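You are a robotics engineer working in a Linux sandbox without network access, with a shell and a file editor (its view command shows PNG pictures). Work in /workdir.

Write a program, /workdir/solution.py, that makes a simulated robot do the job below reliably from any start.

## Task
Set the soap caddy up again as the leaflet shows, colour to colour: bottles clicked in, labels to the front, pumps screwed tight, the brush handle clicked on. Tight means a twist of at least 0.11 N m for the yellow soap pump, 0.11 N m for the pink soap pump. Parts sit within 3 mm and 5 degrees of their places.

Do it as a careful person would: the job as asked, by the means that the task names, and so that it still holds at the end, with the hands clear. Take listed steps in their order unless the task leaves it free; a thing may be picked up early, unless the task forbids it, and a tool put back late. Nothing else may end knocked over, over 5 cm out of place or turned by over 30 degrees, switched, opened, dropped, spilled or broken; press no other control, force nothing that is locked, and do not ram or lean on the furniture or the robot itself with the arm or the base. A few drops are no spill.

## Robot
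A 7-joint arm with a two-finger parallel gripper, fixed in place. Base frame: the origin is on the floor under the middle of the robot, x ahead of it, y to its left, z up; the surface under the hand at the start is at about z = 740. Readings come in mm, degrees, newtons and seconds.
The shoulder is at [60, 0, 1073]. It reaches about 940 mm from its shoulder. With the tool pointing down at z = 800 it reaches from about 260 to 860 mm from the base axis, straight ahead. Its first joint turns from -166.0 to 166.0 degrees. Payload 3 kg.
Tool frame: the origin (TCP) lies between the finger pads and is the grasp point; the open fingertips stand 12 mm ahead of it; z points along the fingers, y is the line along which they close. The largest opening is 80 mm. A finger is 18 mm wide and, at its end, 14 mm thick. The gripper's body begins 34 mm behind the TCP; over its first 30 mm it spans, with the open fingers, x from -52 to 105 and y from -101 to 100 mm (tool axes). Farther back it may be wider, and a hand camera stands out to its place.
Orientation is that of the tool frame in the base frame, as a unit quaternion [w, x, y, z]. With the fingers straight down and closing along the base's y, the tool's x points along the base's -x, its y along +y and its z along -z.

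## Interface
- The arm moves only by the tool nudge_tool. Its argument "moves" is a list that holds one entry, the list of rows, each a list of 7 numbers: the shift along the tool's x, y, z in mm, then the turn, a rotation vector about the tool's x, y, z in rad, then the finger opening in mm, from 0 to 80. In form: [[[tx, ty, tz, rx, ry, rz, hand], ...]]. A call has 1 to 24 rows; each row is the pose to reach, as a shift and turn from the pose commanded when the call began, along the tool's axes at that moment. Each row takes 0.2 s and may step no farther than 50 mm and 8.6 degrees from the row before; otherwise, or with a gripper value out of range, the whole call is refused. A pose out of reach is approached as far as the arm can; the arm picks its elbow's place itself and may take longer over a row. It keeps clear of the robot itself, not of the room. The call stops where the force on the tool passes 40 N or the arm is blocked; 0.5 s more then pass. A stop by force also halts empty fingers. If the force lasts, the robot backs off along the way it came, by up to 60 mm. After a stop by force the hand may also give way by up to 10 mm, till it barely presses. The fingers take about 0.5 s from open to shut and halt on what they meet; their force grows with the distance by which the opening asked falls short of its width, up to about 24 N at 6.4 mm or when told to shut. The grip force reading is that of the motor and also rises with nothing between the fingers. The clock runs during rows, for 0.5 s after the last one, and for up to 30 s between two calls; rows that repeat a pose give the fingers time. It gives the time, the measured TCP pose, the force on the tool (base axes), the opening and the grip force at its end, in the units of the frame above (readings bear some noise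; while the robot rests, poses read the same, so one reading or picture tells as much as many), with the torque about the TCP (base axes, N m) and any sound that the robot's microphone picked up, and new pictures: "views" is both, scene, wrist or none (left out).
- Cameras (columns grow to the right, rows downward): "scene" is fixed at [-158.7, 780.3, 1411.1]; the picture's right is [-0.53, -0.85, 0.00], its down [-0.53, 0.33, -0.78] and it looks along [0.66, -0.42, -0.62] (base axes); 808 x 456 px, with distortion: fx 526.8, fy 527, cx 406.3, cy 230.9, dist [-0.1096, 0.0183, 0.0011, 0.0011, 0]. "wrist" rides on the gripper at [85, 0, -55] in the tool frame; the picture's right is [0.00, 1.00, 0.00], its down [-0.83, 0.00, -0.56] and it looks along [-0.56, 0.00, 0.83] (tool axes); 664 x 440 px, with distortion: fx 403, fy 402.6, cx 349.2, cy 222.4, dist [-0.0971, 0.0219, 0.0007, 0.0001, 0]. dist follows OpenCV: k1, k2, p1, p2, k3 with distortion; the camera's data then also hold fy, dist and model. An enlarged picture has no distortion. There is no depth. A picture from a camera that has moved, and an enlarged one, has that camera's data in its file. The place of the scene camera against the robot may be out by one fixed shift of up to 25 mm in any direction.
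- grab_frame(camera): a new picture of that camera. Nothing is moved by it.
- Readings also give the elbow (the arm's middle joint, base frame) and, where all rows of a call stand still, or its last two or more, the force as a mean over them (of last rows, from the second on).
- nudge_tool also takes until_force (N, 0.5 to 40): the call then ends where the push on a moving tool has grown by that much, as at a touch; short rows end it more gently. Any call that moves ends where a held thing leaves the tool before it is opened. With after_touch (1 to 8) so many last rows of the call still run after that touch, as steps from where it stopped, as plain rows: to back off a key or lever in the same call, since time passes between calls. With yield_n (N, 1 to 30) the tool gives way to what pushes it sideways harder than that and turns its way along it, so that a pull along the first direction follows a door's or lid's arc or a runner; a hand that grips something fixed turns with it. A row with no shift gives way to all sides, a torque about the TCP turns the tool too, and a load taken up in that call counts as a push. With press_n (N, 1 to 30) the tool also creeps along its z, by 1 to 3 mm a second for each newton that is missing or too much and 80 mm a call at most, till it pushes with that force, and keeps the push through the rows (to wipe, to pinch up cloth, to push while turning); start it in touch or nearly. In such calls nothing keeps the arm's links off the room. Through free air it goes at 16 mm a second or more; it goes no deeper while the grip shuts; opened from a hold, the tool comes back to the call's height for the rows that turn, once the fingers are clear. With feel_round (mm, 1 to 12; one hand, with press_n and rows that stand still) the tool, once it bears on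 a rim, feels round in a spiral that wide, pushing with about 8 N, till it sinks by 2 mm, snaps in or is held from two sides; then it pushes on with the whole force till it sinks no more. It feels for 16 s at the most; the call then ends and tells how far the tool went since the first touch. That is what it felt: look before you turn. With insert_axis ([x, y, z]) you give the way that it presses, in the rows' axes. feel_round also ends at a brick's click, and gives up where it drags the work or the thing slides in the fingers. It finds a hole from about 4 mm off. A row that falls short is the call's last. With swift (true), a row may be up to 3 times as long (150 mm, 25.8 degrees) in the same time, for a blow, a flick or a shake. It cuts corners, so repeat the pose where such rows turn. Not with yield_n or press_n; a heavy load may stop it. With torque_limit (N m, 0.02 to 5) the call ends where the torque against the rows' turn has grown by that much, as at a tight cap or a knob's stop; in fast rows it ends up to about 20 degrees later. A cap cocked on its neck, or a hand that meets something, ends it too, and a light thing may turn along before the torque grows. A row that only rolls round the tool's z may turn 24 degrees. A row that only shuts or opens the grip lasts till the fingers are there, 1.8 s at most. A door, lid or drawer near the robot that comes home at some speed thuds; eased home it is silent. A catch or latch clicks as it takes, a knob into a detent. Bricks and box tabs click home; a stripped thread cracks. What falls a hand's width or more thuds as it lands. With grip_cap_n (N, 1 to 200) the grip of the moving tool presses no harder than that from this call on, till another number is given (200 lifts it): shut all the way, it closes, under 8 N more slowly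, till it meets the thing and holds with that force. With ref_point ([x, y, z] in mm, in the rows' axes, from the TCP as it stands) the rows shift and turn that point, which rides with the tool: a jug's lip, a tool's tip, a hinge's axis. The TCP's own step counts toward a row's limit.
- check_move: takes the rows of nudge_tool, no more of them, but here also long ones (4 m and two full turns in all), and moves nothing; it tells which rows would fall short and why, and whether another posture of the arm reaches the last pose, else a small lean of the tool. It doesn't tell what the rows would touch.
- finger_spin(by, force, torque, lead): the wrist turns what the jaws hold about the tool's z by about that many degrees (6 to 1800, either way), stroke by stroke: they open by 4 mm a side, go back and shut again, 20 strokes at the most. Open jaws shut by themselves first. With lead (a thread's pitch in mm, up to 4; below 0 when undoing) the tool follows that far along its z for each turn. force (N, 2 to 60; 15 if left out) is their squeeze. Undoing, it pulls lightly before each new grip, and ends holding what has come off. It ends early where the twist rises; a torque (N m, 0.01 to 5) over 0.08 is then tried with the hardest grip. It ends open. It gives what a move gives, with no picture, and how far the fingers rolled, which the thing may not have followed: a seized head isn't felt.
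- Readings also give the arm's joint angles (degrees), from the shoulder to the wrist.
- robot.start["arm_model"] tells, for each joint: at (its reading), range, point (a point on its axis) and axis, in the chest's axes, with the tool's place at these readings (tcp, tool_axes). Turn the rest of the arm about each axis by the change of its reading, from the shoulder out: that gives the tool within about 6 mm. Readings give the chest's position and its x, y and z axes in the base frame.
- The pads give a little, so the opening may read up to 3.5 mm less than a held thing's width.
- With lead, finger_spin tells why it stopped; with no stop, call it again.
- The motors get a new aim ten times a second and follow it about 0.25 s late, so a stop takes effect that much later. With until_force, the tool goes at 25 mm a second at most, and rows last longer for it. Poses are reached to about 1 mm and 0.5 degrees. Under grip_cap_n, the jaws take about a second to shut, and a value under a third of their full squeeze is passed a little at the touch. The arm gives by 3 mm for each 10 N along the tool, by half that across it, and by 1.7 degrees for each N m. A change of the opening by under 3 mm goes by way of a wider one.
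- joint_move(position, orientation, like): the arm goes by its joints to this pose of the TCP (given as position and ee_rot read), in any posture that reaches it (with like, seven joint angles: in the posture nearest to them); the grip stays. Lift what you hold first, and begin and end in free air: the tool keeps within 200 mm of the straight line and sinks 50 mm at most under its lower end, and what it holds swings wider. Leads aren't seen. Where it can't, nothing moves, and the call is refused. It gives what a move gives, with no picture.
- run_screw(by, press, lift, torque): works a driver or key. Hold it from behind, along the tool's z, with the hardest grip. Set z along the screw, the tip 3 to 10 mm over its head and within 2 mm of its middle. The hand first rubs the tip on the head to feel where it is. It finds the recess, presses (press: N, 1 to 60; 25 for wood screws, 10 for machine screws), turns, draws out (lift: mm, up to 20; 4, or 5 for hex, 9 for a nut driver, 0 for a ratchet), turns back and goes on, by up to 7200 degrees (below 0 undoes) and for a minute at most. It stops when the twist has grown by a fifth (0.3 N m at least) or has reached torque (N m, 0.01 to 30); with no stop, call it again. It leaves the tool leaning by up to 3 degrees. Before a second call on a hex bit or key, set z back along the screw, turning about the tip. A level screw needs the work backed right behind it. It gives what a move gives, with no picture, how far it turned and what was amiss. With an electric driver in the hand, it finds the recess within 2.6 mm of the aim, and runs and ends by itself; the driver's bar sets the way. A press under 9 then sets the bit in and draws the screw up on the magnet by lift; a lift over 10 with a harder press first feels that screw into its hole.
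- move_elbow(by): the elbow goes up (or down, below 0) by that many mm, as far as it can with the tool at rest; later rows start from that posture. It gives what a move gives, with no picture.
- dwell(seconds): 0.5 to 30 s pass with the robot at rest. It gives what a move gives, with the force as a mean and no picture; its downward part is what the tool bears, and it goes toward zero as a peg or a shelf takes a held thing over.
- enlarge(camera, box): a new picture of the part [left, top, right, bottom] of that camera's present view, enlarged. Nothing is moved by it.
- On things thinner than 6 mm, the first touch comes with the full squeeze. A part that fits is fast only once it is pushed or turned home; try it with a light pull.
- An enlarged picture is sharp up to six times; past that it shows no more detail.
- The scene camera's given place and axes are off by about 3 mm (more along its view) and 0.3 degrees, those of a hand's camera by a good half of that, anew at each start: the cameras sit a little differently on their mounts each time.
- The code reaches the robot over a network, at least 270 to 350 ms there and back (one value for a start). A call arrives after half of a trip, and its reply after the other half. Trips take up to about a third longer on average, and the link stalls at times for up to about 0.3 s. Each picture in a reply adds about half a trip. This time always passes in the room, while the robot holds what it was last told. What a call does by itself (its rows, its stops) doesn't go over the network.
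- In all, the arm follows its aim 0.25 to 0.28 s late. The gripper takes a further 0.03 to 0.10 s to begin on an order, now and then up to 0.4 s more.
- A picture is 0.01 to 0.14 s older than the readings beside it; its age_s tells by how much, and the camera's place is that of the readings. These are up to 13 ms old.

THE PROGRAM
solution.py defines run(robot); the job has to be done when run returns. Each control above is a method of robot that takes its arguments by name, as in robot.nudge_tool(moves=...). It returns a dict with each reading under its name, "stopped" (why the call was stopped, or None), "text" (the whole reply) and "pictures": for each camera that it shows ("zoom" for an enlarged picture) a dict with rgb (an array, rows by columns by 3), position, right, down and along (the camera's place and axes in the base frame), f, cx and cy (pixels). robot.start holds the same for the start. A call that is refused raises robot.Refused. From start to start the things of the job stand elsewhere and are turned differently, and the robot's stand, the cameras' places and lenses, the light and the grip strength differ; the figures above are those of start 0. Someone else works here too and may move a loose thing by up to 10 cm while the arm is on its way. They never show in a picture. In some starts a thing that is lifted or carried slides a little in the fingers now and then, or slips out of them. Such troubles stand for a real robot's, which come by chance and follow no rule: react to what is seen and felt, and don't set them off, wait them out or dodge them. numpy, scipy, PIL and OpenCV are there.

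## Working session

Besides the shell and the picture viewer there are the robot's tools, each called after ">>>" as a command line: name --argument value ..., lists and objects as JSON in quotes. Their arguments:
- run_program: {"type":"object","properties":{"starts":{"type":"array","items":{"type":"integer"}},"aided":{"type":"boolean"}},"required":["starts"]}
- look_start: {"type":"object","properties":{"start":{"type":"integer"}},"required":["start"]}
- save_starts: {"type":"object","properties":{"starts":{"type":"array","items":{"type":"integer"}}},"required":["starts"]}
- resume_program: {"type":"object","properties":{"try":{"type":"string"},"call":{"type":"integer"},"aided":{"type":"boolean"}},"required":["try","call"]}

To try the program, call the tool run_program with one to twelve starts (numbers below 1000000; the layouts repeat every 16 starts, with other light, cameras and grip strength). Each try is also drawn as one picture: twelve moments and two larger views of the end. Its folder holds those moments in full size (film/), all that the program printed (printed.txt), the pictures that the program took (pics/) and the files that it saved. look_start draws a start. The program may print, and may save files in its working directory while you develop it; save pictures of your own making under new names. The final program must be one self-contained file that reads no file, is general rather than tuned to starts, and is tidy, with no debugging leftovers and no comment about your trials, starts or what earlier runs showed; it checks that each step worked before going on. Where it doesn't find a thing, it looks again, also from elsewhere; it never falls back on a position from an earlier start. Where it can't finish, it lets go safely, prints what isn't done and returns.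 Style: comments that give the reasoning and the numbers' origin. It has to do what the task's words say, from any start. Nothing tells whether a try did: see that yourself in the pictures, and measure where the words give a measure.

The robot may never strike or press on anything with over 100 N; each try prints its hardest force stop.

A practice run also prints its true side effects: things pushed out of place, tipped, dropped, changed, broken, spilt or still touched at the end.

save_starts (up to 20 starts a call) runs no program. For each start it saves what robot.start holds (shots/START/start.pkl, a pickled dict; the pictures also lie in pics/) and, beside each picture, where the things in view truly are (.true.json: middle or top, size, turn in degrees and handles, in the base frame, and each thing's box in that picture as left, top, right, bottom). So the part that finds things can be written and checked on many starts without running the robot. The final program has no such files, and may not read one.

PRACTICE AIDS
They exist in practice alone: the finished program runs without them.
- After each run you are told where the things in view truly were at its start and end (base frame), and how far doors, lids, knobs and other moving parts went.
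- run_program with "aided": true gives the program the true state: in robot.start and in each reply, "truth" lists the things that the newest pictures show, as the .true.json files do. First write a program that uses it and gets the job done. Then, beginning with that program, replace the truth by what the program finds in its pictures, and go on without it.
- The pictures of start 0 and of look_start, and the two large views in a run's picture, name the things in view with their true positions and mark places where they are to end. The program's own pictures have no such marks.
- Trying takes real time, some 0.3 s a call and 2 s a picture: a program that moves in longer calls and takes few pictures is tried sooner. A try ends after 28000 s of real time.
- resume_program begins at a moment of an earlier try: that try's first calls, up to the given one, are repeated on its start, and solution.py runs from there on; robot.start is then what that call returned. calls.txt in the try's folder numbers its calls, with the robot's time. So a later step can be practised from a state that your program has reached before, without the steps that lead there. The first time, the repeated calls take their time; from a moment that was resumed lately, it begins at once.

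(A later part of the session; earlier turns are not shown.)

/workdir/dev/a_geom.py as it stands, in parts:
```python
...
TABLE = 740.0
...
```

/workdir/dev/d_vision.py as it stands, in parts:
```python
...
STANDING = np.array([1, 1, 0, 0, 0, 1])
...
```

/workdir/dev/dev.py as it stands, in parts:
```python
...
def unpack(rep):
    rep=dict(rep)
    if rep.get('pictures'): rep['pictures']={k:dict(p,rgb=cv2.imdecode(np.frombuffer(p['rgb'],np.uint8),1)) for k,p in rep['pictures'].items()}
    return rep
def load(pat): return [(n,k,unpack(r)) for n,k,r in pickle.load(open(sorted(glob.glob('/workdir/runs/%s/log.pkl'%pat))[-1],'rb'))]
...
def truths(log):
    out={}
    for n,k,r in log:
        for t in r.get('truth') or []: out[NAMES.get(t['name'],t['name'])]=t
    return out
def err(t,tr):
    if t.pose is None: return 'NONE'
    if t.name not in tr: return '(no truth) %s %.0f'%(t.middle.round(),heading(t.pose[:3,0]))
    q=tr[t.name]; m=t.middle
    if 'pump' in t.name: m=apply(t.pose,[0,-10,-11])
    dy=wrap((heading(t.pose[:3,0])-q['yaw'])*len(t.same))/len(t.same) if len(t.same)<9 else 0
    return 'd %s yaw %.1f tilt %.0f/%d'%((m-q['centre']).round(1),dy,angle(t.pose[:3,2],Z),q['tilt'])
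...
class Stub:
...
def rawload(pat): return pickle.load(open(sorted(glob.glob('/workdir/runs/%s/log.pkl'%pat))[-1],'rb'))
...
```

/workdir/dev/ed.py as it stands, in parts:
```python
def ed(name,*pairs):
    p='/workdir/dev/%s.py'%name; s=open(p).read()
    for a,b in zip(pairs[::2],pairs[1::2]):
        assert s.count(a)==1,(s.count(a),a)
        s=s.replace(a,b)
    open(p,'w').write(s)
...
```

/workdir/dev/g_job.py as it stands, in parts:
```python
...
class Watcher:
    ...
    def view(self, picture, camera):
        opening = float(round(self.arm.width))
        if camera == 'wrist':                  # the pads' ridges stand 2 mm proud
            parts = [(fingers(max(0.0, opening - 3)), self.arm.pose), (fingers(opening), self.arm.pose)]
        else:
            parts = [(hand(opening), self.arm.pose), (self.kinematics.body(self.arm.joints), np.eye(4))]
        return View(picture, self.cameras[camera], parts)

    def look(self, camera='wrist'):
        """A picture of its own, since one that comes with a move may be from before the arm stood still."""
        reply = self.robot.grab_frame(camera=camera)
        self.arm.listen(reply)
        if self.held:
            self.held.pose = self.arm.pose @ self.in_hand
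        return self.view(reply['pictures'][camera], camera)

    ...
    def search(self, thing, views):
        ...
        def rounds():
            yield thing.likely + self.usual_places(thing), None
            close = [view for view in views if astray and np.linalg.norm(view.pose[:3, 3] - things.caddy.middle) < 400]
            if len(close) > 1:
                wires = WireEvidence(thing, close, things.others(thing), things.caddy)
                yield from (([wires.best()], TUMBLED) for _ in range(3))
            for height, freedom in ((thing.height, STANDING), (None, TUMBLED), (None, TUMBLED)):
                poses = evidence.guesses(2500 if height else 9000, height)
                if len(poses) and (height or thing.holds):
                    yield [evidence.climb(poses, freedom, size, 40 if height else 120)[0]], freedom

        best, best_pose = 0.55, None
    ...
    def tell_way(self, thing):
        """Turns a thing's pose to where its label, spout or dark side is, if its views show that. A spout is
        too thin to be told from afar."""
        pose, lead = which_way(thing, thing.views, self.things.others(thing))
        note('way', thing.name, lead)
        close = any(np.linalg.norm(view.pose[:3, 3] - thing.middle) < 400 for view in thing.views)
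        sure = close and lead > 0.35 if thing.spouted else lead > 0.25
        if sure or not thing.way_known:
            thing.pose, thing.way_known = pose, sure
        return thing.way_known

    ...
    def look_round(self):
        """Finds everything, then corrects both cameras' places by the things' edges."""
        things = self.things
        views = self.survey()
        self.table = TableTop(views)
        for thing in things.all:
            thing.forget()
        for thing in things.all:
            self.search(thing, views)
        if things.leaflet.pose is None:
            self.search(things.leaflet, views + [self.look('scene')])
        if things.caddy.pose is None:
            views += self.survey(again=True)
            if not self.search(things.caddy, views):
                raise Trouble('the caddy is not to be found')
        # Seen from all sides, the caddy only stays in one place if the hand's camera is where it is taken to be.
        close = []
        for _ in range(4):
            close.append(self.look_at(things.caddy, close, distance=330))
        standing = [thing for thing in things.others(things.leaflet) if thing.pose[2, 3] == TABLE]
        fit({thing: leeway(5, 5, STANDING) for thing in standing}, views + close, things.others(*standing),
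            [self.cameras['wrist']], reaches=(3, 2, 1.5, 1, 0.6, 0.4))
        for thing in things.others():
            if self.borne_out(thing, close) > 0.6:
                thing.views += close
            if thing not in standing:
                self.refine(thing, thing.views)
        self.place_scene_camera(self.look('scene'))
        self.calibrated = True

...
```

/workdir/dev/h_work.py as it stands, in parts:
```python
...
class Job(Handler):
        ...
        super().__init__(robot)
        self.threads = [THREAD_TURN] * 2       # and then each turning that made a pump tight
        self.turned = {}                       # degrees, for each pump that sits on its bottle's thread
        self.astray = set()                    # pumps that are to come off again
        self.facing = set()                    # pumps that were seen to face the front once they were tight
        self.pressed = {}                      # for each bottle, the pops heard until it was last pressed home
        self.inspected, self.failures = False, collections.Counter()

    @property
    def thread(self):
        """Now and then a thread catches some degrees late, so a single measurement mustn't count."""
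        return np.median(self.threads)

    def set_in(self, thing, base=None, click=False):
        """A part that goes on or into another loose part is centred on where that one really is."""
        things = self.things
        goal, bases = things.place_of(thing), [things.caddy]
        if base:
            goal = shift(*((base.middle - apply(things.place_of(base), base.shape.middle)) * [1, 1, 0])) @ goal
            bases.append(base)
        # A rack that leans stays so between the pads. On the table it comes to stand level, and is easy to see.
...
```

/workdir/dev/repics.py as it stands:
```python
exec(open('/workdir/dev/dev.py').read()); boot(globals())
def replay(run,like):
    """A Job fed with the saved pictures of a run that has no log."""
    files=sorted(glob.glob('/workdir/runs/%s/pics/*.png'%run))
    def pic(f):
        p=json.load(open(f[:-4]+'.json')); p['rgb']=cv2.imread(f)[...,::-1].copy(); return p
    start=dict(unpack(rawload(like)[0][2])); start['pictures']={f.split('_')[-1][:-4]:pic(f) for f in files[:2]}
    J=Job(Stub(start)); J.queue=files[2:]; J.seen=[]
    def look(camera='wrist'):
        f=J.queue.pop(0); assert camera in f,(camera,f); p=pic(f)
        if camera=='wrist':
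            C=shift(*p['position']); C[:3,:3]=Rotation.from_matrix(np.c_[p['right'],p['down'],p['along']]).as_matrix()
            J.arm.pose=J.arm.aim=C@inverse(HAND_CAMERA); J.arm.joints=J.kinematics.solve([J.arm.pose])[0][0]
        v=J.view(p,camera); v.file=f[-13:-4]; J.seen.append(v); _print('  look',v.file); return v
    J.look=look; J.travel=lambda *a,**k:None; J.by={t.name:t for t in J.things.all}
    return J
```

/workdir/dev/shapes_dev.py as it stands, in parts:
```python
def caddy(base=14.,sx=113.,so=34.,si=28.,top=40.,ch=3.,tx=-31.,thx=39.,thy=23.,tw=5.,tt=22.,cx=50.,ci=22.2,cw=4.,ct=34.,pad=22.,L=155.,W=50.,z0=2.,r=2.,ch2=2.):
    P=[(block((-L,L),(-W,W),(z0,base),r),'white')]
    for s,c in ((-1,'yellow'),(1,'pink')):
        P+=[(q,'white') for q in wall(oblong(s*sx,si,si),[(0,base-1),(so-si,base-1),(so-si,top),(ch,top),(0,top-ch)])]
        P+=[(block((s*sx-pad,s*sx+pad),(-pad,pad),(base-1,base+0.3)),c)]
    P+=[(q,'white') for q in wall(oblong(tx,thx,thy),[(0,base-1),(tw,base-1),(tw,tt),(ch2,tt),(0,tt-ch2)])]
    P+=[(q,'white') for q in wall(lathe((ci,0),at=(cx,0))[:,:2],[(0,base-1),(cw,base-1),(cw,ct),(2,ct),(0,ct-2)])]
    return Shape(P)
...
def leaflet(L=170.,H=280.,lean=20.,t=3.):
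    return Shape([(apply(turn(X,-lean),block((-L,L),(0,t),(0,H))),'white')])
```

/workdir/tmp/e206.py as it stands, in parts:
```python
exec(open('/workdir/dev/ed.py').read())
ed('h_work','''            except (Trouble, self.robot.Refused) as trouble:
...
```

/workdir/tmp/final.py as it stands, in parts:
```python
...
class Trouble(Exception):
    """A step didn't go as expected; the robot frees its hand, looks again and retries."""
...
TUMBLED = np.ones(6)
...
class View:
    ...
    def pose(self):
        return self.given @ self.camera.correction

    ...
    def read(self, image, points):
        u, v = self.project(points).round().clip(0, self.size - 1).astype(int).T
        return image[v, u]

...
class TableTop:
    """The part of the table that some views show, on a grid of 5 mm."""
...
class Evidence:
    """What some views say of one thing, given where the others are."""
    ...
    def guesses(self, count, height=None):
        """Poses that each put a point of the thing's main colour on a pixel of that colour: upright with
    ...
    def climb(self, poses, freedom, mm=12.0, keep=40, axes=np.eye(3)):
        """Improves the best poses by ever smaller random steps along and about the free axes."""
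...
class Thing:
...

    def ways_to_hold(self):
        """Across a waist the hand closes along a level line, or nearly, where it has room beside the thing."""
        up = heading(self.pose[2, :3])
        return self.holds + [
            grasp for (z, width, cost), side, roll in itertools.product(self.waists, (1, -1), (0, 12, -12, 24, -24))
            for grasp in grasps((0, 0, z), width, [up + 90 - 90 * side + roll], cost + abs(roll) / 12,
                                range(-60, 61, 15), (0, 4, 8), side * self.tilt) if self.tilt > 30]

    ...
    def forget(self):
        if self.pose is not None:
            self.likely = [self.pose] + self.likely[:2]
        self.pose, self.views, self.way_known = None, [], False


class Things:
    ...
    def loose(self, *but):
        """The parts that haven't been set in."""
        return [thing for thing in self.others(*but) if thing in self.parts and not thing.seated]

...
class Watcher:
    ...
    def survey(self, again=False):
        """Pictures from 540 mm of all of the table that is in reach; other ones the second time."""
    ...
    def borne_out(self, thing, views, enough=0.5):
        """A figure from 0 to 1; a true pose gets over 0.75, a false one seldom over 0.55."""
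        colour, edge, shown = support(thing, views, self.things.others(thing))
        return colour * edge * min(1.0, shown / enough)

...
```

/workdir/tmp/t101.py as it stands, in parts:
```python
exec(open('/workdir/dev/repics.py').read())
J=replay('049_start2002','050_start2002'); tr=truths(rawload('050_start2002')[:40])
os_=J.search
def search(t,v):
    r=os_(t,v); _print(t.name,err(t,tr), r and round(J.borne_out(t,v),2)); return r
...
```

```bash
cd /workdir; cat dev/h_work.py | sed -n 331,640p
```

```text
        if not click:                          # with no catch to be heard, only pictures tell that it sits well
            first = self.look_at(thing)
            self.measure(thing, [first, self.look_at(thing, [first])])

    def measure(self, part, views):
        """Measures a part at its place, free to be off in any way. One that seems to be off is looked at from up
        to two more sides before that is believed."""
        things, closer = self.things, []
        start = shift(*(things.place_of(part) - part.pose)[:3, 3]) @ part.pose

        def fitted(pose):
            part.pose = pose
            for _ in range(1 if pose is start else 2):
                fit({part: leeway(1.5, 2, TUMBLED)}, part.views, things.others(part))
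            return self.borne_out(part, part.views) + 0.03 * things.in_place(part), part.pose

        while True:
            part.views = views + closer
            found = [fitted(pose) for pose in [start] + things.askew(part)]
            quality, part.pose = max(found, key=lambda pair: pair[0])
            note('measure', part.name, part.off(things.place_of(part)), quality, [round(q, 2) for q, _ in found])
            if things.in_place(part) or len(closer) == 2:
                break
            closer.append(self.look_at(part, part.views[-2:]))
        if quality < 0.45:
            part.forget()
            raise Trouble('the %s does not show in its place' % part.name)
        if things.in_place(part):
            self.set_level(part)

    @staticmethod
    def sits_on(pump, bottle):
        if pump.pose is None or bottle.pose is None:
            return False
        x, y, z = apply(inverse(bottle.pose), pump.pose[:3, 3])
        return np.hypot(x, y) < 5 and abs(z - COLLAR_LOOSE) < 12

    def started(self, pump, bottle):
        return self.sits_on(pump, bottle) and pump in self.turned and pump not in self.astray

    def start_pump(self, pump, bottle):
        """The thread catches wherever the pump is set on, so the spout starts as far round from the front as
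        the thread will turn it. A pump that is on already is undone first."""
        for _ in range(14):
            if not self.sits_on(pump, bottle) or self.turned.get(pump, 0) <= 0:
                break
            self.stroke(pump, bottle, -20 - self.turned[pump])
            sunk = self.read_thread(pump, bottle)
            if sunk > max(0, self.turned[pump]) + 180:
                self.turned[pump] = sunk
        else:
            raise Trouble('the %s does not come off' % pump.name)
        self.turned.pop(pump, None)
        self.astray.discard(pump)
        self.facing.discard(pump)
        if self.sits_on(pump, bottle):
            self.measure_spout(pump, bottle)
        start = self.thread + SPOUT_AIM
        for _ in range(3):                     # the pads may turn the fluted collar by some degrees as they close
            self.bring(pump, [bottle.pose @ shift(z=COLLAR_LOOSE) @ turn(Z, start)], [self.things.caddy, bottle])
            self.turned[pump] = 0.0
            if abs(wrap(self.measure_spout(pump, bottle) - start)) < 3:
                break

    def read_thread(self, pump, bottle):
        """Measures a pump on its bottle, and tells by its height how many degrees it has gone down the thread.
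        Which way it faces is known better from the wrist's turning than from so close a view."""
        view, way = self.look(), pump.pose[:3, :3]
        for base in (self.things.caddy, bottle):
            self.track(base, view)
        self.confirm(pump, view, mm=3)
        self.refine(pump, [view], np.array([0.3, 0.3, 1, 0.1, 0.1, 0]))
        pump.pose[:3, :3] = way
        note('thread', self.turned[pump], (bottle.pose[2, 3] + COLLAR_LOOSE - pump.pose[2, 3]) / THREAD_SINK, heading(pump.pose[:3, 0]), heading(bottle.pose[:3, 0]))
        return (bottle.pose[2, 3] + COLLAR_LOOSE - pump.pose[2, 3]) / THREAD_SINK

    def plan_stroke(self, pump, wanted):
        """The grasp, clear of the spout and along the pump's axis, from which the wrist turns farthest."""
        room, options = self.room(pump), []
        steps = np.copysign(np.arange(0, min(300, abs(wanted) + 15), 15), wanted)
        low, high = self.kinematics.limits[:, 6]
        for yaw in (90, 270, 65, 115, 245, 295):
            grasp = grasps((0, 0, 17.5), 34, [yaw], leans=[0], backs=[0])[0]
            tools = pump.pose @ grasp.pose @ np.array([turn(Z, by) for by in steps])
            (q,), (spare,) = self.kinematics.solve(tools[:1])
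            if spare > 5 and room.visit(tools[0], grasp, 55, 3) < np.inf:
                free = [low + 12 < q[6] + by < high - 12 and room.clearance(hand(spread(34)), [tool]) > 5
                        for by, tool in zip(steps, tools)]
                options.append((min(abs(wanted), 15 * ((free + [False]).index(False) - 1)), grasp))
        by, grasp = max(options, key=lambda option: option[0], default=(0, None))
        if by <= 0:
            raise Trouble('there is no room to turn the ' + pump.name)
        return grasp, np.copysign(by, wanted)

    def stroke(self, pump, bottle, wanted):
        """Takes a pump by its collar and turns it along its thread by as much of so many degrees as the wrist
        allows. Tells whether it came to be tight."""
        self.know(pump)
        arm, pump.fast = self.arm, False
        self.pressed.pop(bottle, None)
        sunk = THREAD_SINK * np.clip(self.turned[pump], 0, THREAD_TURN)
        pump.pose = shift(*bottle.pose[:3, 3]) @ shift(z=COLLAR_LOOSE - sunk) @ turn(Z, heading(pump.pose[:3, 0]))
        grasp, by = self.plan_stroke(pump, wanted)
        tool, arm.asked = pump.pose @ grasp.pose, spread(grasp.width)
        self.travel(above_all(tool))
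        if arm.creep(tool):
            pump.forget()
            raise Trouble('the fingers touched the ' + pump.name)
        arm.settle(tool)
        self.close_on(pump, grasp)
        start, stopped, count = arm.pose, False, self.turned[pump]
        if by < 0:
            self.roll(-6, 1.5)
            self.roll(by + 6, 10)
        else:                                  # a stop comes a quarter of a second late: short rows near the end
            ends = np.clip(self.thread + np.array([-np.inf, -120, -12, 12, np.inf]) - count, 0, by)
            stopped = any(map(self.roll, np.diff(ends), (10, 4, 1, 4)))
        rolled = wrap(heading(start[:3, 0]) - heading(arm.pose[:3, 0]) - by / 2) + by / 2
        self.turned[pump] += rolled
        pump.pose, pump.views = pump.pose @ turn(Z, -rolled) @ shift(z=-THREAD_SINK * rolled), []
        note('stroke', by, self.turned[pump], stopped, arm.reading['force'], arm.reading['wrist_torque'], arm.heard)
        tight = stopped and self.tighten()
        arm.grip(spread(grasp.width))
        arm.reach(above_all(arm.aim), step=25)
        return tight

    def roll(self, by, step):
        """Turns clockwise, seen from above, and sinks with the thread; tells whether the twist rose."""
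        while abs(by) > 0.1:
            part = np.clip(by, -24 * step, 24 * step)
            rows = min(24, int(np.ceil(abs(part) / step)))
            twists = np.arange(1, rows + 1)[:, None] / rows * [0, 0, part * THREAD_SINK, 0, 0, np.radians(part)]
            if self.arm.nudge(twists, **({'torque_limit': TIGHT + TWIST_NOISE} if by > 0 else {})):
                return True
            by -= part
        return False

    def tighten(self):
        """Goes on in steps of 0.6 degrees, each worth up to 0.2 N m, till the twist is enough beyond doubt.
        The pads may slip at little more than is asked; then it takes the mean of many readings to tell."""
        felt = []
        for _ in range(24):
            self.arm.nudge([[0, 0, 0, 0, 0, np.radians(0.6)]] * 2)
            felt.append(self.arm.twist)
            counts = np.arange(1, len(felt) + 1)
            if (np.cumsum(felt[::-1]) / counts > TIGHT + 4 * TWIST_NOISE / np.sqrt(counts)).any():
                note('tighten', np.array(felt))
                return True
        note('not tight', np.array(felt))
        return False

    def screw(self, pump, bottle):
        """Turns the pump down stroke by stroke till it is tight. It has to come off again if it doesn't sink
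        with its turning, or jams on the way."""
        for _ in range(12):
            tight = self.stroke(pump, bottle, max(60, self.thread + 30 - self.turned[pump]))
            sunk, turned = self.read_thread(pump, bottle), self.turned[pump]
            # One picture tells the height to 3 mm, or a whole turn; the wrist's count is the finer check.
            if sunk < min(turned, THREAD_TURN) - 450 or tight and turned < THREAD_TURN - 90:
                self.astray.add(pump)
                raise Trouble('the %s does not follow its thread' % pump.name)
            if tight:
                pump.fast = True
                return self.threads.append(turned)
        raise Trouble('the %s does not get tight' % pump.name)

    @staticmethod
    def spout_off(pump, bottle):
        return wrap(heading(pump.pose[:3, 0]) - heading(bottle.pose[:3, 0]))

    def measure_spout(self, pump, bottle, earlier=()):
        """Looks from two more sides how far round from the bottle's front the spout stands."""
        views = list(earlier)
        for _ in range(2):
            views.append(self.look_at(pump, views))
        self.review(views)
        pump.views = views
        self.refine(bottle, views, STANDING, mm=1.5)
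        for _ in range(2):                     # the colours find the spout to 2 degrees, its edges to one
            self.tell_way(pump)
            self.refine(pump, views, mm=3)
        note('spout', self.spout_off(pump, bottle), self.thread)
        return self.spout_off(pump, bottle)

    def check_spout(self, pump, bottle):
        """If the tight pump's spout is astray, it has to be started anew. Of the task's 5 degrees, 2 are kept
        for the error of the measuring; near that limit the spout is looked at twice."""
        for again, limit in ((False, 2), (True, 3)):
            short = self.measure_spout(pump, bottle, pump.views if again else ())
            note('tight', short, self.thread)
            if abs(short - SPOUT_AIM) < limit:
                return self.facing.add(pump)
        self.astray.add(pump)
        raise Trouble('the spout is %.0f degrees off' % short)

    def click_again(self, bottle, pump):
        """Handling a pump makes its bottle's catch pop open, so the bottle is taken from the side, under the
        pump, and pressed home again. A catch that still holds stays silent. The pads also square the bottle up,
        to within a degree; its play in the socket takes up a part of what the spout is off."""
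        arm = self.arm
        holds = [g for z, cost in ((78, 0), (68, 0.5), (84, 1)) for g in grasps(
            (0, 0, z), 54, range(0, 360, 90), cost, leans=(38, -38, 46, -46, 54, -54, 62, -62), backs=(14, 20, 26))]
        plan = self.choose(bottle, holds=holds)
        if not plan:
            raise Trouble('there is no way to press the ' + bottle.name)
        note('side', plan.cost, np.degrees(yaw_and_tilt(plan.grasp.pose)[1]), plan.grasp.pose[:3, 3])
        self.approach(bottle, plan.grasp)
        share = np.clip(self.spout_off(pump, bottle) / 1.5, -1.5, 3)
        square = self.things.place_of(bottle) @ turn(Z, 1 - share) @ inverse(bottle.pose)
        arm.reach(square @ arm.aim)
        arm.heard = []
        self.close_on(bottle, plan.grasp)
        for force in (7, 12, 17):
            if not arm.snapped:
                arm.press(force, rows=8)
                note('again', force, arm.reading['force'], arm.heard)
        arm.grip(spread(plan.grasp.width))
        arm.reach(arm.pose @ shift(z=-way_out(bottle, plan.grasp)), step=10)
        if arm.snapped or not arm.heard:
            self.pressed[bottle] = arm.pops
        for thing in (bottle, pump):
            thing.pose, thing.views = square @ thing.pose, []
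        self.review([self.look()])

    def inspect(self):
        """Measures the finished caddy from three sides."""
        things, views = self.things, []
        for _ in range(3):
            views.append(self.look_at(things.caddy, views, distance=400, above=45))
        self.review(views)
        self.refine(things.caddy, views)
        for part in things.parts:
            self.measure(part, views)
        self.inspected = True

    def steps(self):
        """Looking comes first, then the leaflet's order."""
        things, at, partial = self.things, self.things.in_place, functools.partial
        pairs, stand = list(zip(things.pumps.values(), things.bottles.values())), things.stand

        def placing(thing, done, base=None, click=False):
            return Step('%s %s' % (thing.name, 'clicked in place' if click else 'in place'), done,
                        partial(self.set_in, thing, base, click))

        def found(thing):                      # the job can be done without the leaflet and the stand
            spare = thing in (things.leaflet, stand) and self.failures[thing.name + ' found'] > 1
            return spare or thing.pose is not None and (thing.way_known or not thing.spouted)

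        steps = [Step('the table looked over', lambda: self.calibrated, self.look_round)]
        steps += [Step(thing.name + ' found', partial(found, thing), partial(self.know, thing)) for thing in things.all]
        steps += [placing(thing, lambda t=thing: at(t) and (t.seated or t is not things.rack), base)
                  for thing, base in ((things.rack, None), (things.sponge, things.rack), (things.head, None))]
        steps += [placing(bottle, lambda p=pump, b=bottle: at(b) and (b.fast or self.sits_on(p, b)), click=True)
                  for pump, bottle in pairs]
        for pump, bottle in pairs:
            steps += [Step(pump.name + ' on its bottle', partial(self.started, pump, bottle),
                           partial(self.start_pump, pump, bottle)),
                      Step(pump.name + ' tight', lambda p=pump: p.fast, partial(self.screw, pump, bottle)),
                      Step(pump.name + ' facing the front', lambda p=pump: p in self.facing,
                           partial(self.check_spout, pump, bottle))]
        steps += [Step(bottle.name + ' still clicked in', lambda b=bottle: self.pressed.get(b) == self.arm.pops,
                       partial(self.click_again, bottle, pump)) for pump, bottle in pairs]
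        steps.append(placing(things.handle, lambda: at(things.handle) and things.handle.fast, things.head, True))
        return steps + [
            Step(stand.name + ' back in its place', lambda: stand.home is None or stand.near(stand.home, 25, 12),
                 lambda: self.bring(stand, stand.home @ stand.same)),
            Step('the result checked', lambda: self.inspected, self.inspect)]

    def work(self):
        """Always does the first step that isn't done, so that what comes undone is made good. It gives up
        when a step has failed nine times, and tells which steps are left."""
        steps = self.steps()
        for _ in range(100):
            step = next((step for step in steps if not step.done()), None)
            if step is None or self.failures[step.name] == 9:
                break
            self.inspected, self.sought = False, None
            try:
                step.do()
            except Exception as trouble:       # also a refused call or a failed fit: the hand has to be freed
                print('%s: %s' % (step.name, trouble))
                if self.sought and self.failures[step.name]:
                    self.sought.spoilt.append(self.grasp)
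                self.free_hand()
            self.failures[step.name] += not step.done()
            note('done', step.name, step.done())
        self.free_hand()
        return [step.name for step in steps if not step.done()]


def run(robot):
    missing = Job(robot).work()
    print('Not done: ' + ', '.join(missing) if missing else 'The caddy is set up.')
```

```bash
cd /workdir; cat dev/b_things.py | sed -n 1,88p | grep -n -A14 "def leaflet_pieces\|def caddy_pieces"; cat > tmp/t102.py <<'EOF'
exec(open('/workdir/dev/repics.py').read())
import sys
_p=_print
J=replay('049_start2002','050_start2002'); tr=truths(rawload('050_start2002')[:40])
views=J.survey(); J.table=TableTop(views)
orig=np.random.default_rng
for seed in range(12):
    np.random.default_rng=lambda s,seed=seed: orig(s+100*seed)
    for t in J.things.all: t.pose=None; t.likely=[]
    out=[]
    t0=time.time()
    for t in J.things.all[:2]:
        r=J.search(t,views); out.append((t.name,err(t,tr), r and round(J.borne_out(t,views),2), round(time.time()-t0,1)))
    _p(seed,out)
EOF
export OMP_NUM_THREADS=1 OPENBLAS_NUM_THREADS=1; python3 tmp/t102.py
```

```text
24:def caddy_pieces():
25-    def rim(outline, thickness, top, chamfer):
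26-        return wall(outline, [(0, FLOOR - 1), (thickness, FLOOR - 1), (thickness, top), (chamfer, top),
27-                              (0, top - chamfer)])
28-
29-    pieces = painted(GREY, block((-155, 155), (-50, 50), (2, FLOOR), 1.8), *rim(oblong(TRAY, 39, 23), 5, 22, 2),
30-                     *rim(lathe((22.2, 0), at=(CUP, 0))[:, :2], 4, 34, 2))
31-    for colour, x in SOCKET.items():
32-        pieces += painted(GREY, *rim(oblong(x, 28, 28), 6, 40, 3.3))
33-        pieces += painted(colour, block((x - 22, x + 22), (-22, 22), (FLOOR - 1, FLOOR + 0.3)),
34-                          block((x - 30, x + 30), (-50.3, -49), (4, 12)))
35-    return pieces
36-
37-
38-def stand_pieces():
--
43:def leaflet_pieces():
44-    return painted(GREY, apply(shift(y=-95) @ turn(X, -29.5), block((-211, 211), (0, 3), (0, 304))),
45-                   block((-211, 211), (-95, 95), (0, 3)))
46-
47-
48-def rack_wires():
49-    """The ends of its four legs and two bars, and of its plate's edges."""
50-    wires, edges = [], []
51-    for side in (-1, 1):
52-        wires.append([(-28.2, side * 20, 42.3), (28.2, side * 20, 42.3)])
53-        for end in (-1, 1):
54-            knee = (end * 30, side * 17, 34.6)
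55-            wires += [[(end * 30, side * 17, 3), knee], [knee, (end * 28.2, side * 20, 42.3)]]
56-        edges += [[(-38, side * 21.8, 2), (38, side * 21.8, 2)], [(side * 38, -21.8, 2), (side * 38, 21.8, 2)]]
57-    return np.array(wires + edges)
  look 006_wrist
  look 012_wrist
  look 018_wrist
  look 022_wrist
  look 027_wrist
0 [('leaflet', 'd [ 0.3 -0.7 -1.4] yaw 0.2 tilt 0/0', np.float64(0.92), 3.9), ('caddy', 'd [ 0.7 -0.2  1. ] yaw 0.0 tilt 0/0', np.float64(0.98), 5.5)]
1 [('leaflet', 'd [ 0.3 -0.7 -1.4] yaw 0.2 tilt 0/0', np.float64(0.91), 4.9), ('caddy', 'd [ 0.7 -0.2  1. ] yaw 0.0 tilt 0/0', np.float64(0.98), 6.5)]
2 [('leaflet', 'd [ 0.3 -0.7 -1.4] yaw 0.2 tilt 0/0', np.float64(0.91), 4.4), ('caddy', 'd [ 0.7 -0.2  1. ] yaw 0.0 tilt 0/0', np.float64(0.98), 6.2)]
3 [('leaflet', 'd [ 0.3 -0.7 -1.4] yaw 0.2 tilt 0/0', np.float64(0.92), 4.2), ('caddy', 'd [ 0.7 -0.2  1. ] yaw 0.0 tilt 0/0', np.float64(0.98), 6.5)]
4 [('leaflet', 'd [ 0.3 -0.7 -1.4] yaw 0.2 tilt 0/0', np.float64(0.91), 4.0), ('caddy', 'd [ 0.7 -0.2  1. ] yaw 0.0 tilt 0/0', np.float64(0.98), 5.5)]
5 [('leaflet', 'd [ 0.3 -0.7 -1.4] yaw 0.3 tilt 0/0', np.float64(0.92), 4.2), ('caddy', 'd [ 0.7 -0.2  1. ] yaw 0.0 tilt 0/0', np.float64(0.98), 5.9)]
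6 [('leaflet', 'd [ 0.3 -0.7 -1.4] yaw 0.2 tilt 0/0', np.float64(0.91), 4.3), ('caddy', 'd [ 0.7 -0.2  1. ] yaw 0.0 tilt 0/0', np.float64(0.98), 5.8)]
7 [('leaflet', 'd [ 0.  -1.1 -1.4] yaw -0.0 tilt 0/0', np.float64(0.91), 4.0), ('caddy', 'd [ 0.7 -0.2  1. ] yaw 0.0 tilt 0/0', np.float64(0.98), 5.6)]
8 [('leaflet', 'd [ 0.3 -0.7 -1.4] yaw 0.2 tilt 0/0', np.float64(0.91), 4.1), ('caddy', 'd [ 0.7 -0.2  1. ] yaw 0.0 tilt 0/0', np.float64(0.98), 5.7)]
9 [('leaflet', 'd [ 0.2 -0.7 -1.4] yaw 0.2 tilt 0/0', np.float64(0.91), 4.1), ('caddy', 'd [ 0.7 -0.2  1. ] yaw 0.0 tilt 0/0', np.float64(0.98), 5.8)]
10 [('leaflet', 'd [ 0.3 -0.7 -1.4] yaw 0.2 tilt 0/0', np.float64(0.91), 4.5), ('caddy', 'd [ 0.7 -0.2  1. ] yaw 0.0 tilt 0/0', np.float64(0.98), 6.3)]
11 [('leaflet', 'd [ 0.3 -0.7 -1.4] yaw 0.2 tilt 0/0', np.float64(0.91), 4.3), ('caddy', 'd [ 0.7 -0.2  1. ] yaw 0.0 tilt 0/0', np.float64(0.98), 6.4)]
```

```bash
cd /workdir; ls runs/049_start2002/pics | head -30 | tr '\n' ' '; echo; ls runs/050_start2002/pics | head -30 | tr '\n' ' '; echo; cat > tmp/t103.py <<'EOF'
exec(open('/workdir/dev/repics.py').read())
a=sorted(glob.glob('/workdir/runs/049_start2002/pics/*.png')); b=sorted(glob.glob('/workdir/runs/050_start2002/pics/*.png'))
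log=rawload('050_start2002')
pics=[p for n,k,r in log[:40] for c,p in (unpack(r).get('pictures') or {}).items()]
for f,g,p in list(zip(a,b,pics))[:8]:
    A,B=cv2.imread(f).astype(int),cv2.imread(g).astype(int)
    _print(f[-13:],g[-13:],A.shape==B.shape and np.abs(A-B).mean(), B.shape==p['rgb'].shape and (np.abs(B-p['rgb']).mean(),np.abs(B[...,::-1]-p['rgb']).mean()))
    ja,jb=json.load(open(f[:-4]+'.json')),json.load(open(g[:-4]+'.json'))
    _print('   ',ja['position'],jb['position'],p['position'], ja.get('age_s'))
_print(ja); _print({k:v for k,v in p.items() if k!='rgb'})
J=replay('049_start2002','050_start2002'); _print({k:c.table_hue for k,c in J.cameras.items()})
J=Job(Stub(unpack(log[0][2]))); _print({k:c.table_hue for k,c in J.cameras.items()})
EOF
python3 tmp/t103.py; sed -n 1,60p dev/c_arm.py | grep -n "def " ; grep -n -A22 "def listen" dev/c_arm.py; head -30 runs/050_start2002/calls.txt | tr '\n' ';'
```

```text
000_scene.json 000_scene.png 000_wrist.json 000_wrist.png 006_wrist.json 006_wrist.png 012_wrist.json 012_wrist.png 018_wrist.json 018_wrist.png 022_wrist.json 022_wrist.png 027_wrist.json 027_wrist.png 028_scene.json 028_scene.png 034_wrist.json 034_wrist.png 039_wrist.json 039_wrist.png 043_wrist.json 043_wrist.png 048_wrist.json 048_wrist.png 053_wrist.json 053_wrist.png 059_wrist.json 059_wrist.png 064_wrist.json 064_wrist.png 
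000_scene.json 000_scene.png 000_wrist.json 000_wrist.png 006_wrist.json 006_wrist.png 012_wrist.json 012_wrist.png 018_wrist.json 018_wrist.png 022_wrist.json 022_wrist.png 027_wrist.json 027_wrist.png 033_wrist.json 033_wrist.png 039_wrist.json 039_wrist.png 046_wrist.json 046_wrist.png 051_wrist.json 051_wrist.png 052_scene.json 052_scene.png 057_wrist.json 057_wrist.png 064_wrist.json 064_wrist.png 065_scene.json 065_scene.png 
000_scene.png 000_scene.png 0.0 (np.float64(10.741057987377685), np.float64(0.0))
    [617.1, -400.9, 1919.7] [617.1, -400.9, 1919.7] [ 617.1 -400.9 1919.7] 0.021
000_wrist.png 000_wrist.png 0.0 (np.float64(18.086208470244614), np.float64(0.0))
    [40.4, 438.7, 1101.2] [40.4, 438.7, 1101.2] [  40.4  438.7 1101.2] 0.042
006_wrist.png 006_wrist.png 1.9086402427893392 (np.float64(13.495376962395035), np.float64(0.0))
    [482.9, 82.0, 1263.1] [482.2, 81.9, 1262.7] [ 482.2   81.9 1262.7] 0.04
012_wrist.png 012_wrist.png 2.8245538974078133 (np.float64(10.457740051113545), np.float64(0.0))
    [540.5, 253.5, 1225.2] [541.3, 254.6, 1226.2] [ 541.3  254.6 1226.2] 0.052
018_wrist.png 018_wrist.png 1.728318957648777 (np.float64(16.878541438481196), np.float64(0.0))
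    [364.1, 302.0, 1262.0] [364.4, 301.9, 1261.4] [ 364.4  301.9 1261.4] 0.024
022_wrist.png 022_wrist.png 2.0677699434100036 (np.float64(13.120799105512962), np.float64(0.0))
    [316.6, 479.3, 1224.2] [316.2, 479.1, 1224.1] [ 316.2  479.1 1224.1] 0.037
027_wrist.png 027_wrist.png 2.5592688937568457 (np.float64(15.980800474625775), np.float64(0.0))
    [142.9, 424.1, 1262.6] [143.5, 424.2, 1261.9] [ 143.5  424.2 1261.9] 0.033
028_scene.png 033_wrist.png False (np.float64(14.402112997444323), np.float64(0.0))
    [617.1, -400.9, 1919.7] [495.1, 66.0, 1033.5] [ 495.1   66.  1033.5] 0.03
{'position': [617.1, -400.9, 1919.7], 'right': [0.9819, 0.1894, 0.0], 'down': [0.1566, -0.8117, -0.5626], 'along': [-0.1066, 0.5524, -0.8267], 'f': 543.0, 'cx': 406.3, 'cy': 230.9, 'fy': 543.2, 'dist': [-0.1096, 0.0183, 0.0011, 0.0011, 0], 'model': 'radial', 'age_s': 0.03}
{'position': array([ 495.1,   66. , 1033.5]), 'right': array([-1.,  0., -0.]), 'down': array([-0.  ,  0.83,  0.56]), 'along': array([ 0.  ,  0.56, -0.83]), 'f': 403.0, 'cx': 349.2, 'cy': 222.4, 'fy': 402.6, 'dist': array([-0.1 ,  0.02,  0.  ,  0.  ,  0.  ]), 'model': 'radial', 'age_s': 0.026}
{'wrist': array([-0.22,  0.19], dtype=float32), 'scene': array([-0.19,  0.14], dtype=float32)}
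{'wrist': array([-0.22,  0.19], dtype=float32), 'scene': array([-0.19,  0.14], dtype=float32)}
15:def tool_pose(position, yaw, tilt=(0.0, 0.0)):
20:def yaw_and_tilt(T):
26:def between(A, B, parts, turning=0.0):
34:def effort(A, B, mm, degrees, turning=0.0):
41:def sampled(A, B, turning):
47:def fingers(opening):
58:def hand(opening):
163:    def listen(self, reply):
164-        for sounds in re.findall(r'heard: ([^\n;]*)', reply.get('text', '')):
165-            self.heard += re.findall('snap|pop', sounds)
166-            self.pops += sounds.count('pop')
167-
168-    def nudge(self, twists, **options):
169-        """Runs rows given in the tool's frame and tells why they were stopped, if they were."""
170-        rows = [[*map(float, twist), float(self.asked)] for twist in twists]
171-        stopped = self.note(self.robot.nudge_tool(moves=[rows], **options))
172-        # Each move misses its aim afresh by about a millimetre, so one reading only corrects the aim in part.
173-        aim = self.aim @ twisted(twists[-1])
174-        lost = stopped or 'press_n' in options or max(gap(aim, self.pose)) > 4
175-        self.aim = self.pose if lost else aim @ twisted(0.3 * twist_of(inverse(aim) @ self.pose))
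176-        if stopped and 'left the tool' in stopped:
177-            raise Trouble('the thing slipped out of the fingers')
178-        return stopped
179-
180-    def move(self, goal, step=45.0, turning=0.0, eased=True, **options):
181-        """Goes straight to a pose, at most step mm a row. A row may turn 8.6 degrees and a call has 24
182-        rows; easing in and out like a cosine makes the fastest row 1.57 times the mean one."""
183-        rows = effort(self.aim, goal, step, 7.5, turning) * (1.57 if eased else 1)
184-        calls = int(np.ceil(rows / 24))
185-        for end in between(self.aim, goal, np.arange(1, calls + 1) / calls, turning):
1 5.7 s check_move;2 7.5 s nudge_tool;3 12.0 s nudge_tool;4 12.3 s grab_frame;5 13.9 s move_elbow;6 14.3 s check_move;7 16.5 s nudge_tool;8 17.6 s nudge_tool;9 17.9 s grab_frame;10 20.0 s move_elbow;11 20.4 s check_move;12 21.4 s nudge_tool;13 23.9 s nudge_tool;14 24.2 s grab_frame;15 25.1 s check_move;16 27.3 s nudge_tool;17 28.4 s nudge_tool;18 28.7 s grab_frame;19 29.6 s check_move;20 30.6 s nudge_tool;21 33.1 s nudge_tool;22 33.4 s grab_frame;23 63.9 s check_move;24 67.9 s nudge_tool;25 70.2 s nudge_tool;26 70.5 s grab_frame;27 72.2 s move_elbow;28 72.6 s check_move;29 76.1 s nudge_tool;30 79.5 s nudge_tool;
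```

```bash
cd /workdir; cat > tmp/t104.py <<'EOF'
exec(open('/workdir/dev/repics.py').read())
import sys
_p=_print
J=replay('049_start2002','050_start2002'); tr=truths(rawload('050_start2002')[:40])
views=J.survey(); J.table=TableTop(views)
L=J.things.leaflet
t0=time.time()
E=Evidence(L,views,[],None)
for seed in range(60):
    E.random=np.random.default_rng(seed)
    P=E.guesses(2500,TABLE); L.pose,s=E.climb(P,STANDING,max(10,L.shape.radius/5),40)
    _p(seed,len(P),err(L,tr),round(float(s),2),round(time.time()-t0,1))
EOF
export OMP_NUM_THREADS=1 OPENBLAS_NUM_THREADS=1; python3 tmp/t104.py | awk '{print}' | cut -c1-90 | head -70
```

```text
  look 006_wrist
  look 012_wrist
  look 018_wrist
  look 022_wrist
  look 027_wrist
0 1319 d [-15.7  11.   -1.4] yaw 0.0 tilt 0/0 2.19 0.5
1 1252 d [-18.   -0.5  -1.4] yaw -5.9 tilt 0/0 2.12 0.9
2 1313 d [-16.5   9.9  -1.4] yaw -0.3 tilt 0/0 2.21 1.3
3 1286 d [-17.6  10.   -1.4] yaw -0.2 tilt 0/0 2.18 1.8
4 1280 d [-15.7  12.3  -1.4] yaw 0.9 tilt 0/0 2.14 2.2
5 1219 d [-16.5   9.9  -1.4] yaw -0.4 tilt 0/0 2.19 2.7
6 1255 d [-17.9  -0.4  -1.4] yaw -6.2 tilt 0/0 2.14 3.0
7 1272 d [-16.6   9.9  -1.4] yaw -0.3 tilt 0/0 2.22 3.5
8 1243 d [-18.1  12.7  -1.4] yaw -0.0 tilt 0/0 2.15 3.9
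9 1239 d [-17.4   3.4  -1.4] yaw -4.7 tilt 0/0 2.14 4.3
10 1217 d [-17.6  10.2  -1.4] yaw -0.3 tilt 0/0 2.18 4.7
11 1225 d [-17.7  -0.2  -1.4] yaw -5.9 tilt 0/0 2.1 5.1
12 1241 d [-16.1  10.2  -1.4] yaw -0.3 tilt 0/0 2.2 5.4
13 1274 d [-16.3  10.3  -1.4] yaw -0.2 tilt 0/0 2.2 5.8
14 1301 d [-17.7   9.2  -1.4] yaw -0.3 tilt 0/0 2.18 6.2
15 1293 d [-19.5  11.3  -1.4] yaw -0.2 tilt 0/0 2.15 6.6
16 1292 d [-18.3   3.2  -1.4] yaw -1.9 tilt 0/0 2.09 6.9
17 1224 d [-16.7   9.5  -1.4] yaw -0.4 tilt 0/0 2.17 7.3
18 1261 d [-18.   -0.2  -1.4] yaw -6.1 tilt 0/0 2.14 7.7
19 1224 d [-19.   10.6  -1.4] yaw -0.2 tilt 0/0 2.14 8.1
20 1234 d [-28.5  21.6  -1.4] yaw 0.5 tilt 0/0 1.89 8.5
21 1256 d [-19.2  12.2  -1.4] yaw -0.2 tilt 0/0 2.15 8.9
22 1271 d [-17.3   8.9  -1.4] yaw -0.3 tilt 0/0 2.17 9.4
23 1241 d [-18.3  -0.8  -1.4] yaw -5.8 tilt 0/0 2.11 9.7
24 1254 d [-5.2 25.  -1.4] yaw 11.3 tilt 0/0 1.61 10.2
25 1274 d [-15.7  10.9  -1.4] yaw 0.1 tilt 0/0 2.19 10.7
26 1307 d [-18.1   9.8  -1.4] yaw -0.1 tilt 0/0 2.18 11.1
27 1306 d [-18.1  -0.5  -1.4] yaw -6.2 tilt 0/0 2.13 11.5
28 1313 d [-18.2  -0.7  -1.4] yaw -6.1 tilt 0/0 2.12 11.9
29 1240 d [-16.1  10.   -1.4] yaw -0.5 tilt 0/0 2.21 12.3
30 1273 d [-16.4   9.4  -1.4] yaw -0.2 tilt 0/0 2.17 12.8
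31 1312 d [-19.2  11.3  -1.4] yaw -0.3 tilt 0/0 2.15 13.2
32 1254 d [-17.9   4.5  -1.4] yaw -3.1 tilt 0/0 2.09 13.6
33 1248 d [-24.2  15.3  -1.4] yaw 0.4 tilt 0/0 2.01 13.9
34 1296 d [-15.2  11.7  -1.4] yaw 0.4 tilt 0/0 2.18 14.3
35 1301 d [-18.1  12.3  -1.4] yaw 0.1 tilt 0/0 2.15 14.7
36 1229 d [-17.2   9.5  -1.4] yaw -0.5 tilt 0/0 2.18 15.0
37 1262 d [-30.3  -2.8  -1.4] yaw -11.8 tilt 0/0 1.98 15.4
38 1204 d [-18.1  12.7  -1.4] yaw 0.2 tilt 0/0 2.15 15.8
39 1311 d [-18.5  12.2  -1.4] yaw 0.4 tilt 0/0 2.15 16.2
40 1254 d [-17.5   2.6  -1.4] yaw -5.6 tilt 0/0 2.1 16.7
41 1305 d [-15.2  11.9  -1.4] yaw 0.7 tilt 0/0 2.15 17.1
42 1258 d [-17.6  11.5  -1.4] yaw 0.4 tilt 0/0 2.14 17.5
43 1276 d [-17.9  10.1  -1.4] yaw -0.1 tilt 0/0 2.18 17.9
44 1276 d [-18.3  12.6  -1.4] yaw 0.3 tilt 0/0 2.15 18.4
45 1273 d [-17.3   2.3  -1.4] yaw -6.0 tilt 0/0 2.11 18.9
46 1247 d [-25.9  19.3  -1.4] yaw 1.6 tilt 0/0 2.02 19.3
47 1299 d [-17.5  10.1  -1.4] yaw -0.3 tilt 0/0 2.18 19.7
48 1275 d [-17.7   9.8  -1.4] yaw -0.4 tilt 0/0 2.18 20.1
49 1285 d [-18.3  12.7  -1.4] yaw 0.3 tilt 0/0 2.15 20.5
50 1283 d [-17.5  10.5  -1.4] yaw -0.3 tilt 0/0 2.18 20.9
51 1292 d [-18.   -0.4  -1.4] yaw -6.2 tilt 0/0 2.14 21.3
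52 1279 d [-16.7   9.8  -1.4] yaw -0.3 tilt 0/0 2.21 21.7
53 1261 d [-18.5  10.4  -1.4] yaw 0.1 tilt 0/0 2.16 22.1
54 1297 d [-16.2  12.1  -1.4] yaw 1.1 tilt 0/0 2.14 22.6
55 1216 d [-17.3   3.9  -1.4] yaw -3.1 tilt 0/0 2.08 23.0
56 1207 d [-19.5  11.1  -1.4] yaw -0.3 tilt 0/0 2.15 23.4
57 1260 d [-17.9  12.5  -1.4] yaw 0.2 tilt 0/0 2.15 23.9
58 1228 d [-18.   12.2  -1.4] yaw -0.2 tilt 0/0 2.15 24.3
59 1280 d [-16.6   9.7  -1.4] yaw -0.4 tilt 0/0 2.19 24.7
```

```bash
cd /workdir; cat > tmp/t105.py <<'EOF'
exec(open('/workdir/dev/repics.py').read())
_p=_print
J=replay('049_start2002','050_start2002'); tr=truths(rawload('050_start2002')[:40])
views=J.survey(); J.table=TableTop(views)
orig=np.random.default_rng
for seed in (1,6,9,11,24,37):
    np.random.default_rng=lambda s,seed=seed: orig(s+seed)
    for t in J.things.all: t.pose=None; t.likely=[]
    t0=time.time(); _p('seed',seed)
    for t in J.things.all[:(2 if seed!=24 else 11)]:
        r=J.search(t,views); _p('  ',t.name,err(t,tr), r and round(J.borne_out(t,views),2), round(time.time()-t0,1))
EOF
export OMP_NUM_THREADS=1 OPENBLAS_NUM_THREADS=1; python3 tmp/t105.py
```

```text
  look 006_wrist
  look 012_wrist
  look 018_wrist
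  look 022_wrist
  look 027_wrist
seed 1
   leaflet d [ 0.3 -0.7 -1.4] yaw 0.2 tilt 0/0 0.91 5.9
   caddy d [ 0.7 -0.2  1. ] yaw 0.0 tilt 0/0 0.98 8.5
seed 6
   leaflet d [ 0.2 -0.8 -1.4] yaw 0.1 tilt 0/0 0.92 6.0
   caddy d [ 0.7 -0.2  1. ] yaw 0.0 tilt 0/0 0.98 8.5
seed 9
   leaflet d [ 0.2 -0.7 -1.4] yaw 0.2 tilt 0/0 0.91 5.5
   caddy d [ 0.7 -0.2  1. ] yaw 0.0 tilt 0/0 0.98 7.6
seed 11
   leaflet d [ 0.3 -0.7 -1.4] yaw 0.2 tilt 0/0 0.91 5.8
   caddy d [ 0.7 -0.2  1. ] yaw 0.0 tilt 0/0 0.98 8.7
seed 24
   leaflet d [17.9 13.3 -1.4] yaw 9.9 tilt 0/0 0.63 5.6
   caddy d [ 0.7 -0.2  1. ] yaw 0.0 tilt 0/0 0.98 7.9
   yellow bottle d [1.7 0.3 0. ] yaw -0.0 tilt 0/0 0.94 9.7
   pink bottle d [0.9 0.8 0. ] yaw -0.3 tilt 0/0 0.94 11.7
   sponge d [0.2 0.3 0. ] yaw 0.3 tilt 0/0 0.95 13.3
   drying stand d [0.5 0.2 0. ] yaw -0.2 tilt 0/0 0.84 14.8
   yellow pump d [ 1.4  0.1 -1. ] yaw -0.5 tilt 0/0 0.9 21.9
   pink pump d [0.5 0.6 0.1] yaw -0.4 tilt 0/0 0.84 27.9
   brush handle d [-0.2  0.8 -0.5] yaw 0.0 tilt 1/0 0.8 29.2
   brush head d [ 1.  -0.4  0.5] yaw 0.0 tilt 0/0 0.91 30.8
   rack d [ 1.6  1.3 -0.9] yaw 0.1 tilt 0/0 0.93 40.8
seed 37
   leaflet NONE False 6.5
   caddy d [ 0.7 -0.2  1. ] yaw 0.1 tilt 0/0 0.98 9.0
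```

```bash
cd /workdir; cat dev/ed.py; cat > tmp/p1.py <<'EOF'
exec(open('/workdir/dev/ed.py').read())
ed('g_job','''            for height, freedom in ((thing.height, STANDING), (None, TUMBLED), (None, TUMBLED)):
                poses = evidence.guesses(2500 if height else 9000, height)
                if len(poses) and (height or thing.holds):
                    yield [evidence.climb(poses, freedom, size, 40 if height else 120)[0]], freedom
''','''            # The search is a random one and may get stuck, so it is repeated. What is never held can't have fallen.
            for stands in (True, not thing.holds) * 2:
                height, freedom, count, keep = (thing.height, STANDING, 2500, 40) if stands else (None, TUMBLED, 9000, 120)
                poses = evidence.guesses(count, height)
                if len(poses):
                    yield [evidence.climb(poses, freedom, size, keep)[0]], freedom
''')
ed('g_job','''        for thing in things.all:
            self.search(thing, views)
        if things.leaflet.pose is None:
            self.search(things.leaflet, views + [self.look('scene')])
        if things.caddy.pose is None:
            views += self.survey(again=True)
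            if not self.search(things.caddy, views):
                raise Trouble('the caddy is not to be found')
''','''        if not self.search(things.leaflet, views):
            self.search(things.leaflet, views + [self.look('scene')])
        if not self.search(things.caddy, views):
            views += self.survey(again=True)
            if not self.search(things.caddy, views):
                raise Trouble('the caddy is not to be found')
        for thing in things.all:
            if thing.pose is None:
                self.search(thing, views)
''')
ed('g_job','''        close = any(np.linalg.norm(view.pose[:3, 3] - thing.middle) < 400 for view in thing.views)
        sure = close and lead > 0.35 if thing.spouted else lead > 0.25
''','''        sure = thing.seen_closely and lead > 0.35 if thing.spouted else lead > 0.25
''')
ed('e_thing','''    def ways_to_hold(self):''','''    @property
    def seen_closely(self):
        return any(np.linalg.norm(view.pose[:3, 3] - self.middle) < 400 for view in self.views)

    def ways_to_hold(self):''')
ed('h_work','''        if not plan:
            raise Trouble('there is no way yet to take the %s to its place' % thing.name)
''','''        if not plan:                           # something may have been made out wrongly from afar
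            for other in things.loose():
                if not other.seen_closely:
                    other.forget()
            raise Trouble('there is no way yet to take the %s to its place' % thing.name)
''')
EOF
python3 tmp/p1.py; grep -n "stands else" dev/g_job.py | awk '{print length($0)}'; cat dev/final.sh
```

```text
def ed(name,*pairs):
    p='/workdir/dev/%s.py'%name; s=open(p).read()
    for a,b in zip(pairs[::2],pairs[1::2]):
        assert s.count(a)==1,(s.count(a),a)
        s=s.replace(a,b)
    open(p,'w').write(s)
def swap(name,start,end,new):
    p='/workdir/dev/%s.py'%name; s=open(p).read(); assert s.count(start)==1,(s.count(start),start); a=s.index(start); b=s.index(end,a+1) if end else len(s)
    open(p,'w').write(s[:a]+new+s[b:])
127
cd /workdir/dev; cat head.txt a_geom.py b_things.py c_arm.py d_vision.py e_thing.py f_plan.py g_job.py h_work.py | grep -v '^ *note(' > ../tmp/final.py
python - <<'P'
s=open('/workdir/tmp/final.py').read(); compile(s,'s','exec')
for i,l in enumerate(s.split('\n'),1):
    if len(l)>120: print('long',i,len(l),l.strip()[:60])
P
python - <<'P'
import ast,re,collections
s=open('/workdir/tmp/final.py').read(); t=ast.parse(s)
words=collections.Counter(re.findall(r'\w+',re.sub(r'"""[\s\S]*?"""|#.*','',s)))
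defs=set()
for n in ast.walk(t):
    if isinstance(n,(ast.FunctionDef,ast.ClassDef)): defs.add(n.name)
    if isinstance(n,ast.Attribute) and isinstance(n.ctx,ast.Store): defs.add(n.attr)
    if isinstance(n,ast.Name) and isinstance(n.ctx,ast.Store): defs.add(n.id)
    if isinstance(n,ast.alias): defs.add(n.name)
print('once:',[d for d in defs if words[d]<2])
for f in ast.walk(t):
    if isinstance(f,ast.FunctionDef):
        st={n.id for n in ast.walk(f) if isinstance(n,ast.Name) and isinstance(n.ctx,ast.Store)}|{a.arg for a in f.args.args}
        ld={n.id for n in ast.walk(f) if isinstance(n,ast.Name) and isinstance(n.ctx,ast.Load)}
        if st-ld-{'_','self'}: print('unused in',f.name,st-ld)
lo={n.attr for n in ast.walk(t) if isinstance(n,ast.Attribute) and isinstance(n.ctx,ast.Load)}
print('attrs never read',{n.attr for n in ast.walk(t) if isinstance(n,ast.Attribute) and isinstance(n.ctx,ast.Store)}-lo)
print(len(s.split('\n')),'lines')
P
```

```bash
cd /workdir; cat runs/049_start2006/printed.txt; ls runs/049_start2006 runs/049_start2006/film; grep -n -A6 "def sponge_pieces" dev/b_things.py
```

```text
sponge in place: the thing slipped out of the fingers
sponge in place: the sponge has shifted
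yellow bottle clicked in place: the thing slipped out of the fingers
The caddy is set up.
runs/049_start2006:
calls.txt
film
film.png
pics
printed.txt
solution.py

runs/049_start2006/film:
00_0s.png
01_76s.png
02_131s.png
03_185s.png
04_267s.png
05_381s.png
06_507s.png
07_621s.png
08_769s.png
09_858s.png
10_1023s.png
11_1140s.png
64:def sponge_pieces():
65-    return [(block((-37, 37), (-13.5, 6.6), (0, 56), 3.5), PURPLE), (block((-37, 37), (6.6, 13.7), (0, 56), 2.4), DARK)]
66-
67-
68-def head_pieces():
69-    return [(lathe((20.7, 0), (17.4, 20)), BRISTLE), (lathe((21, 20), (21, 30.4), (8, 36), sides=32), WOOD),
70-            (lathe((4.5, 35), (4.5, 45.5), (3, 47), sides=16), GREY)]
```

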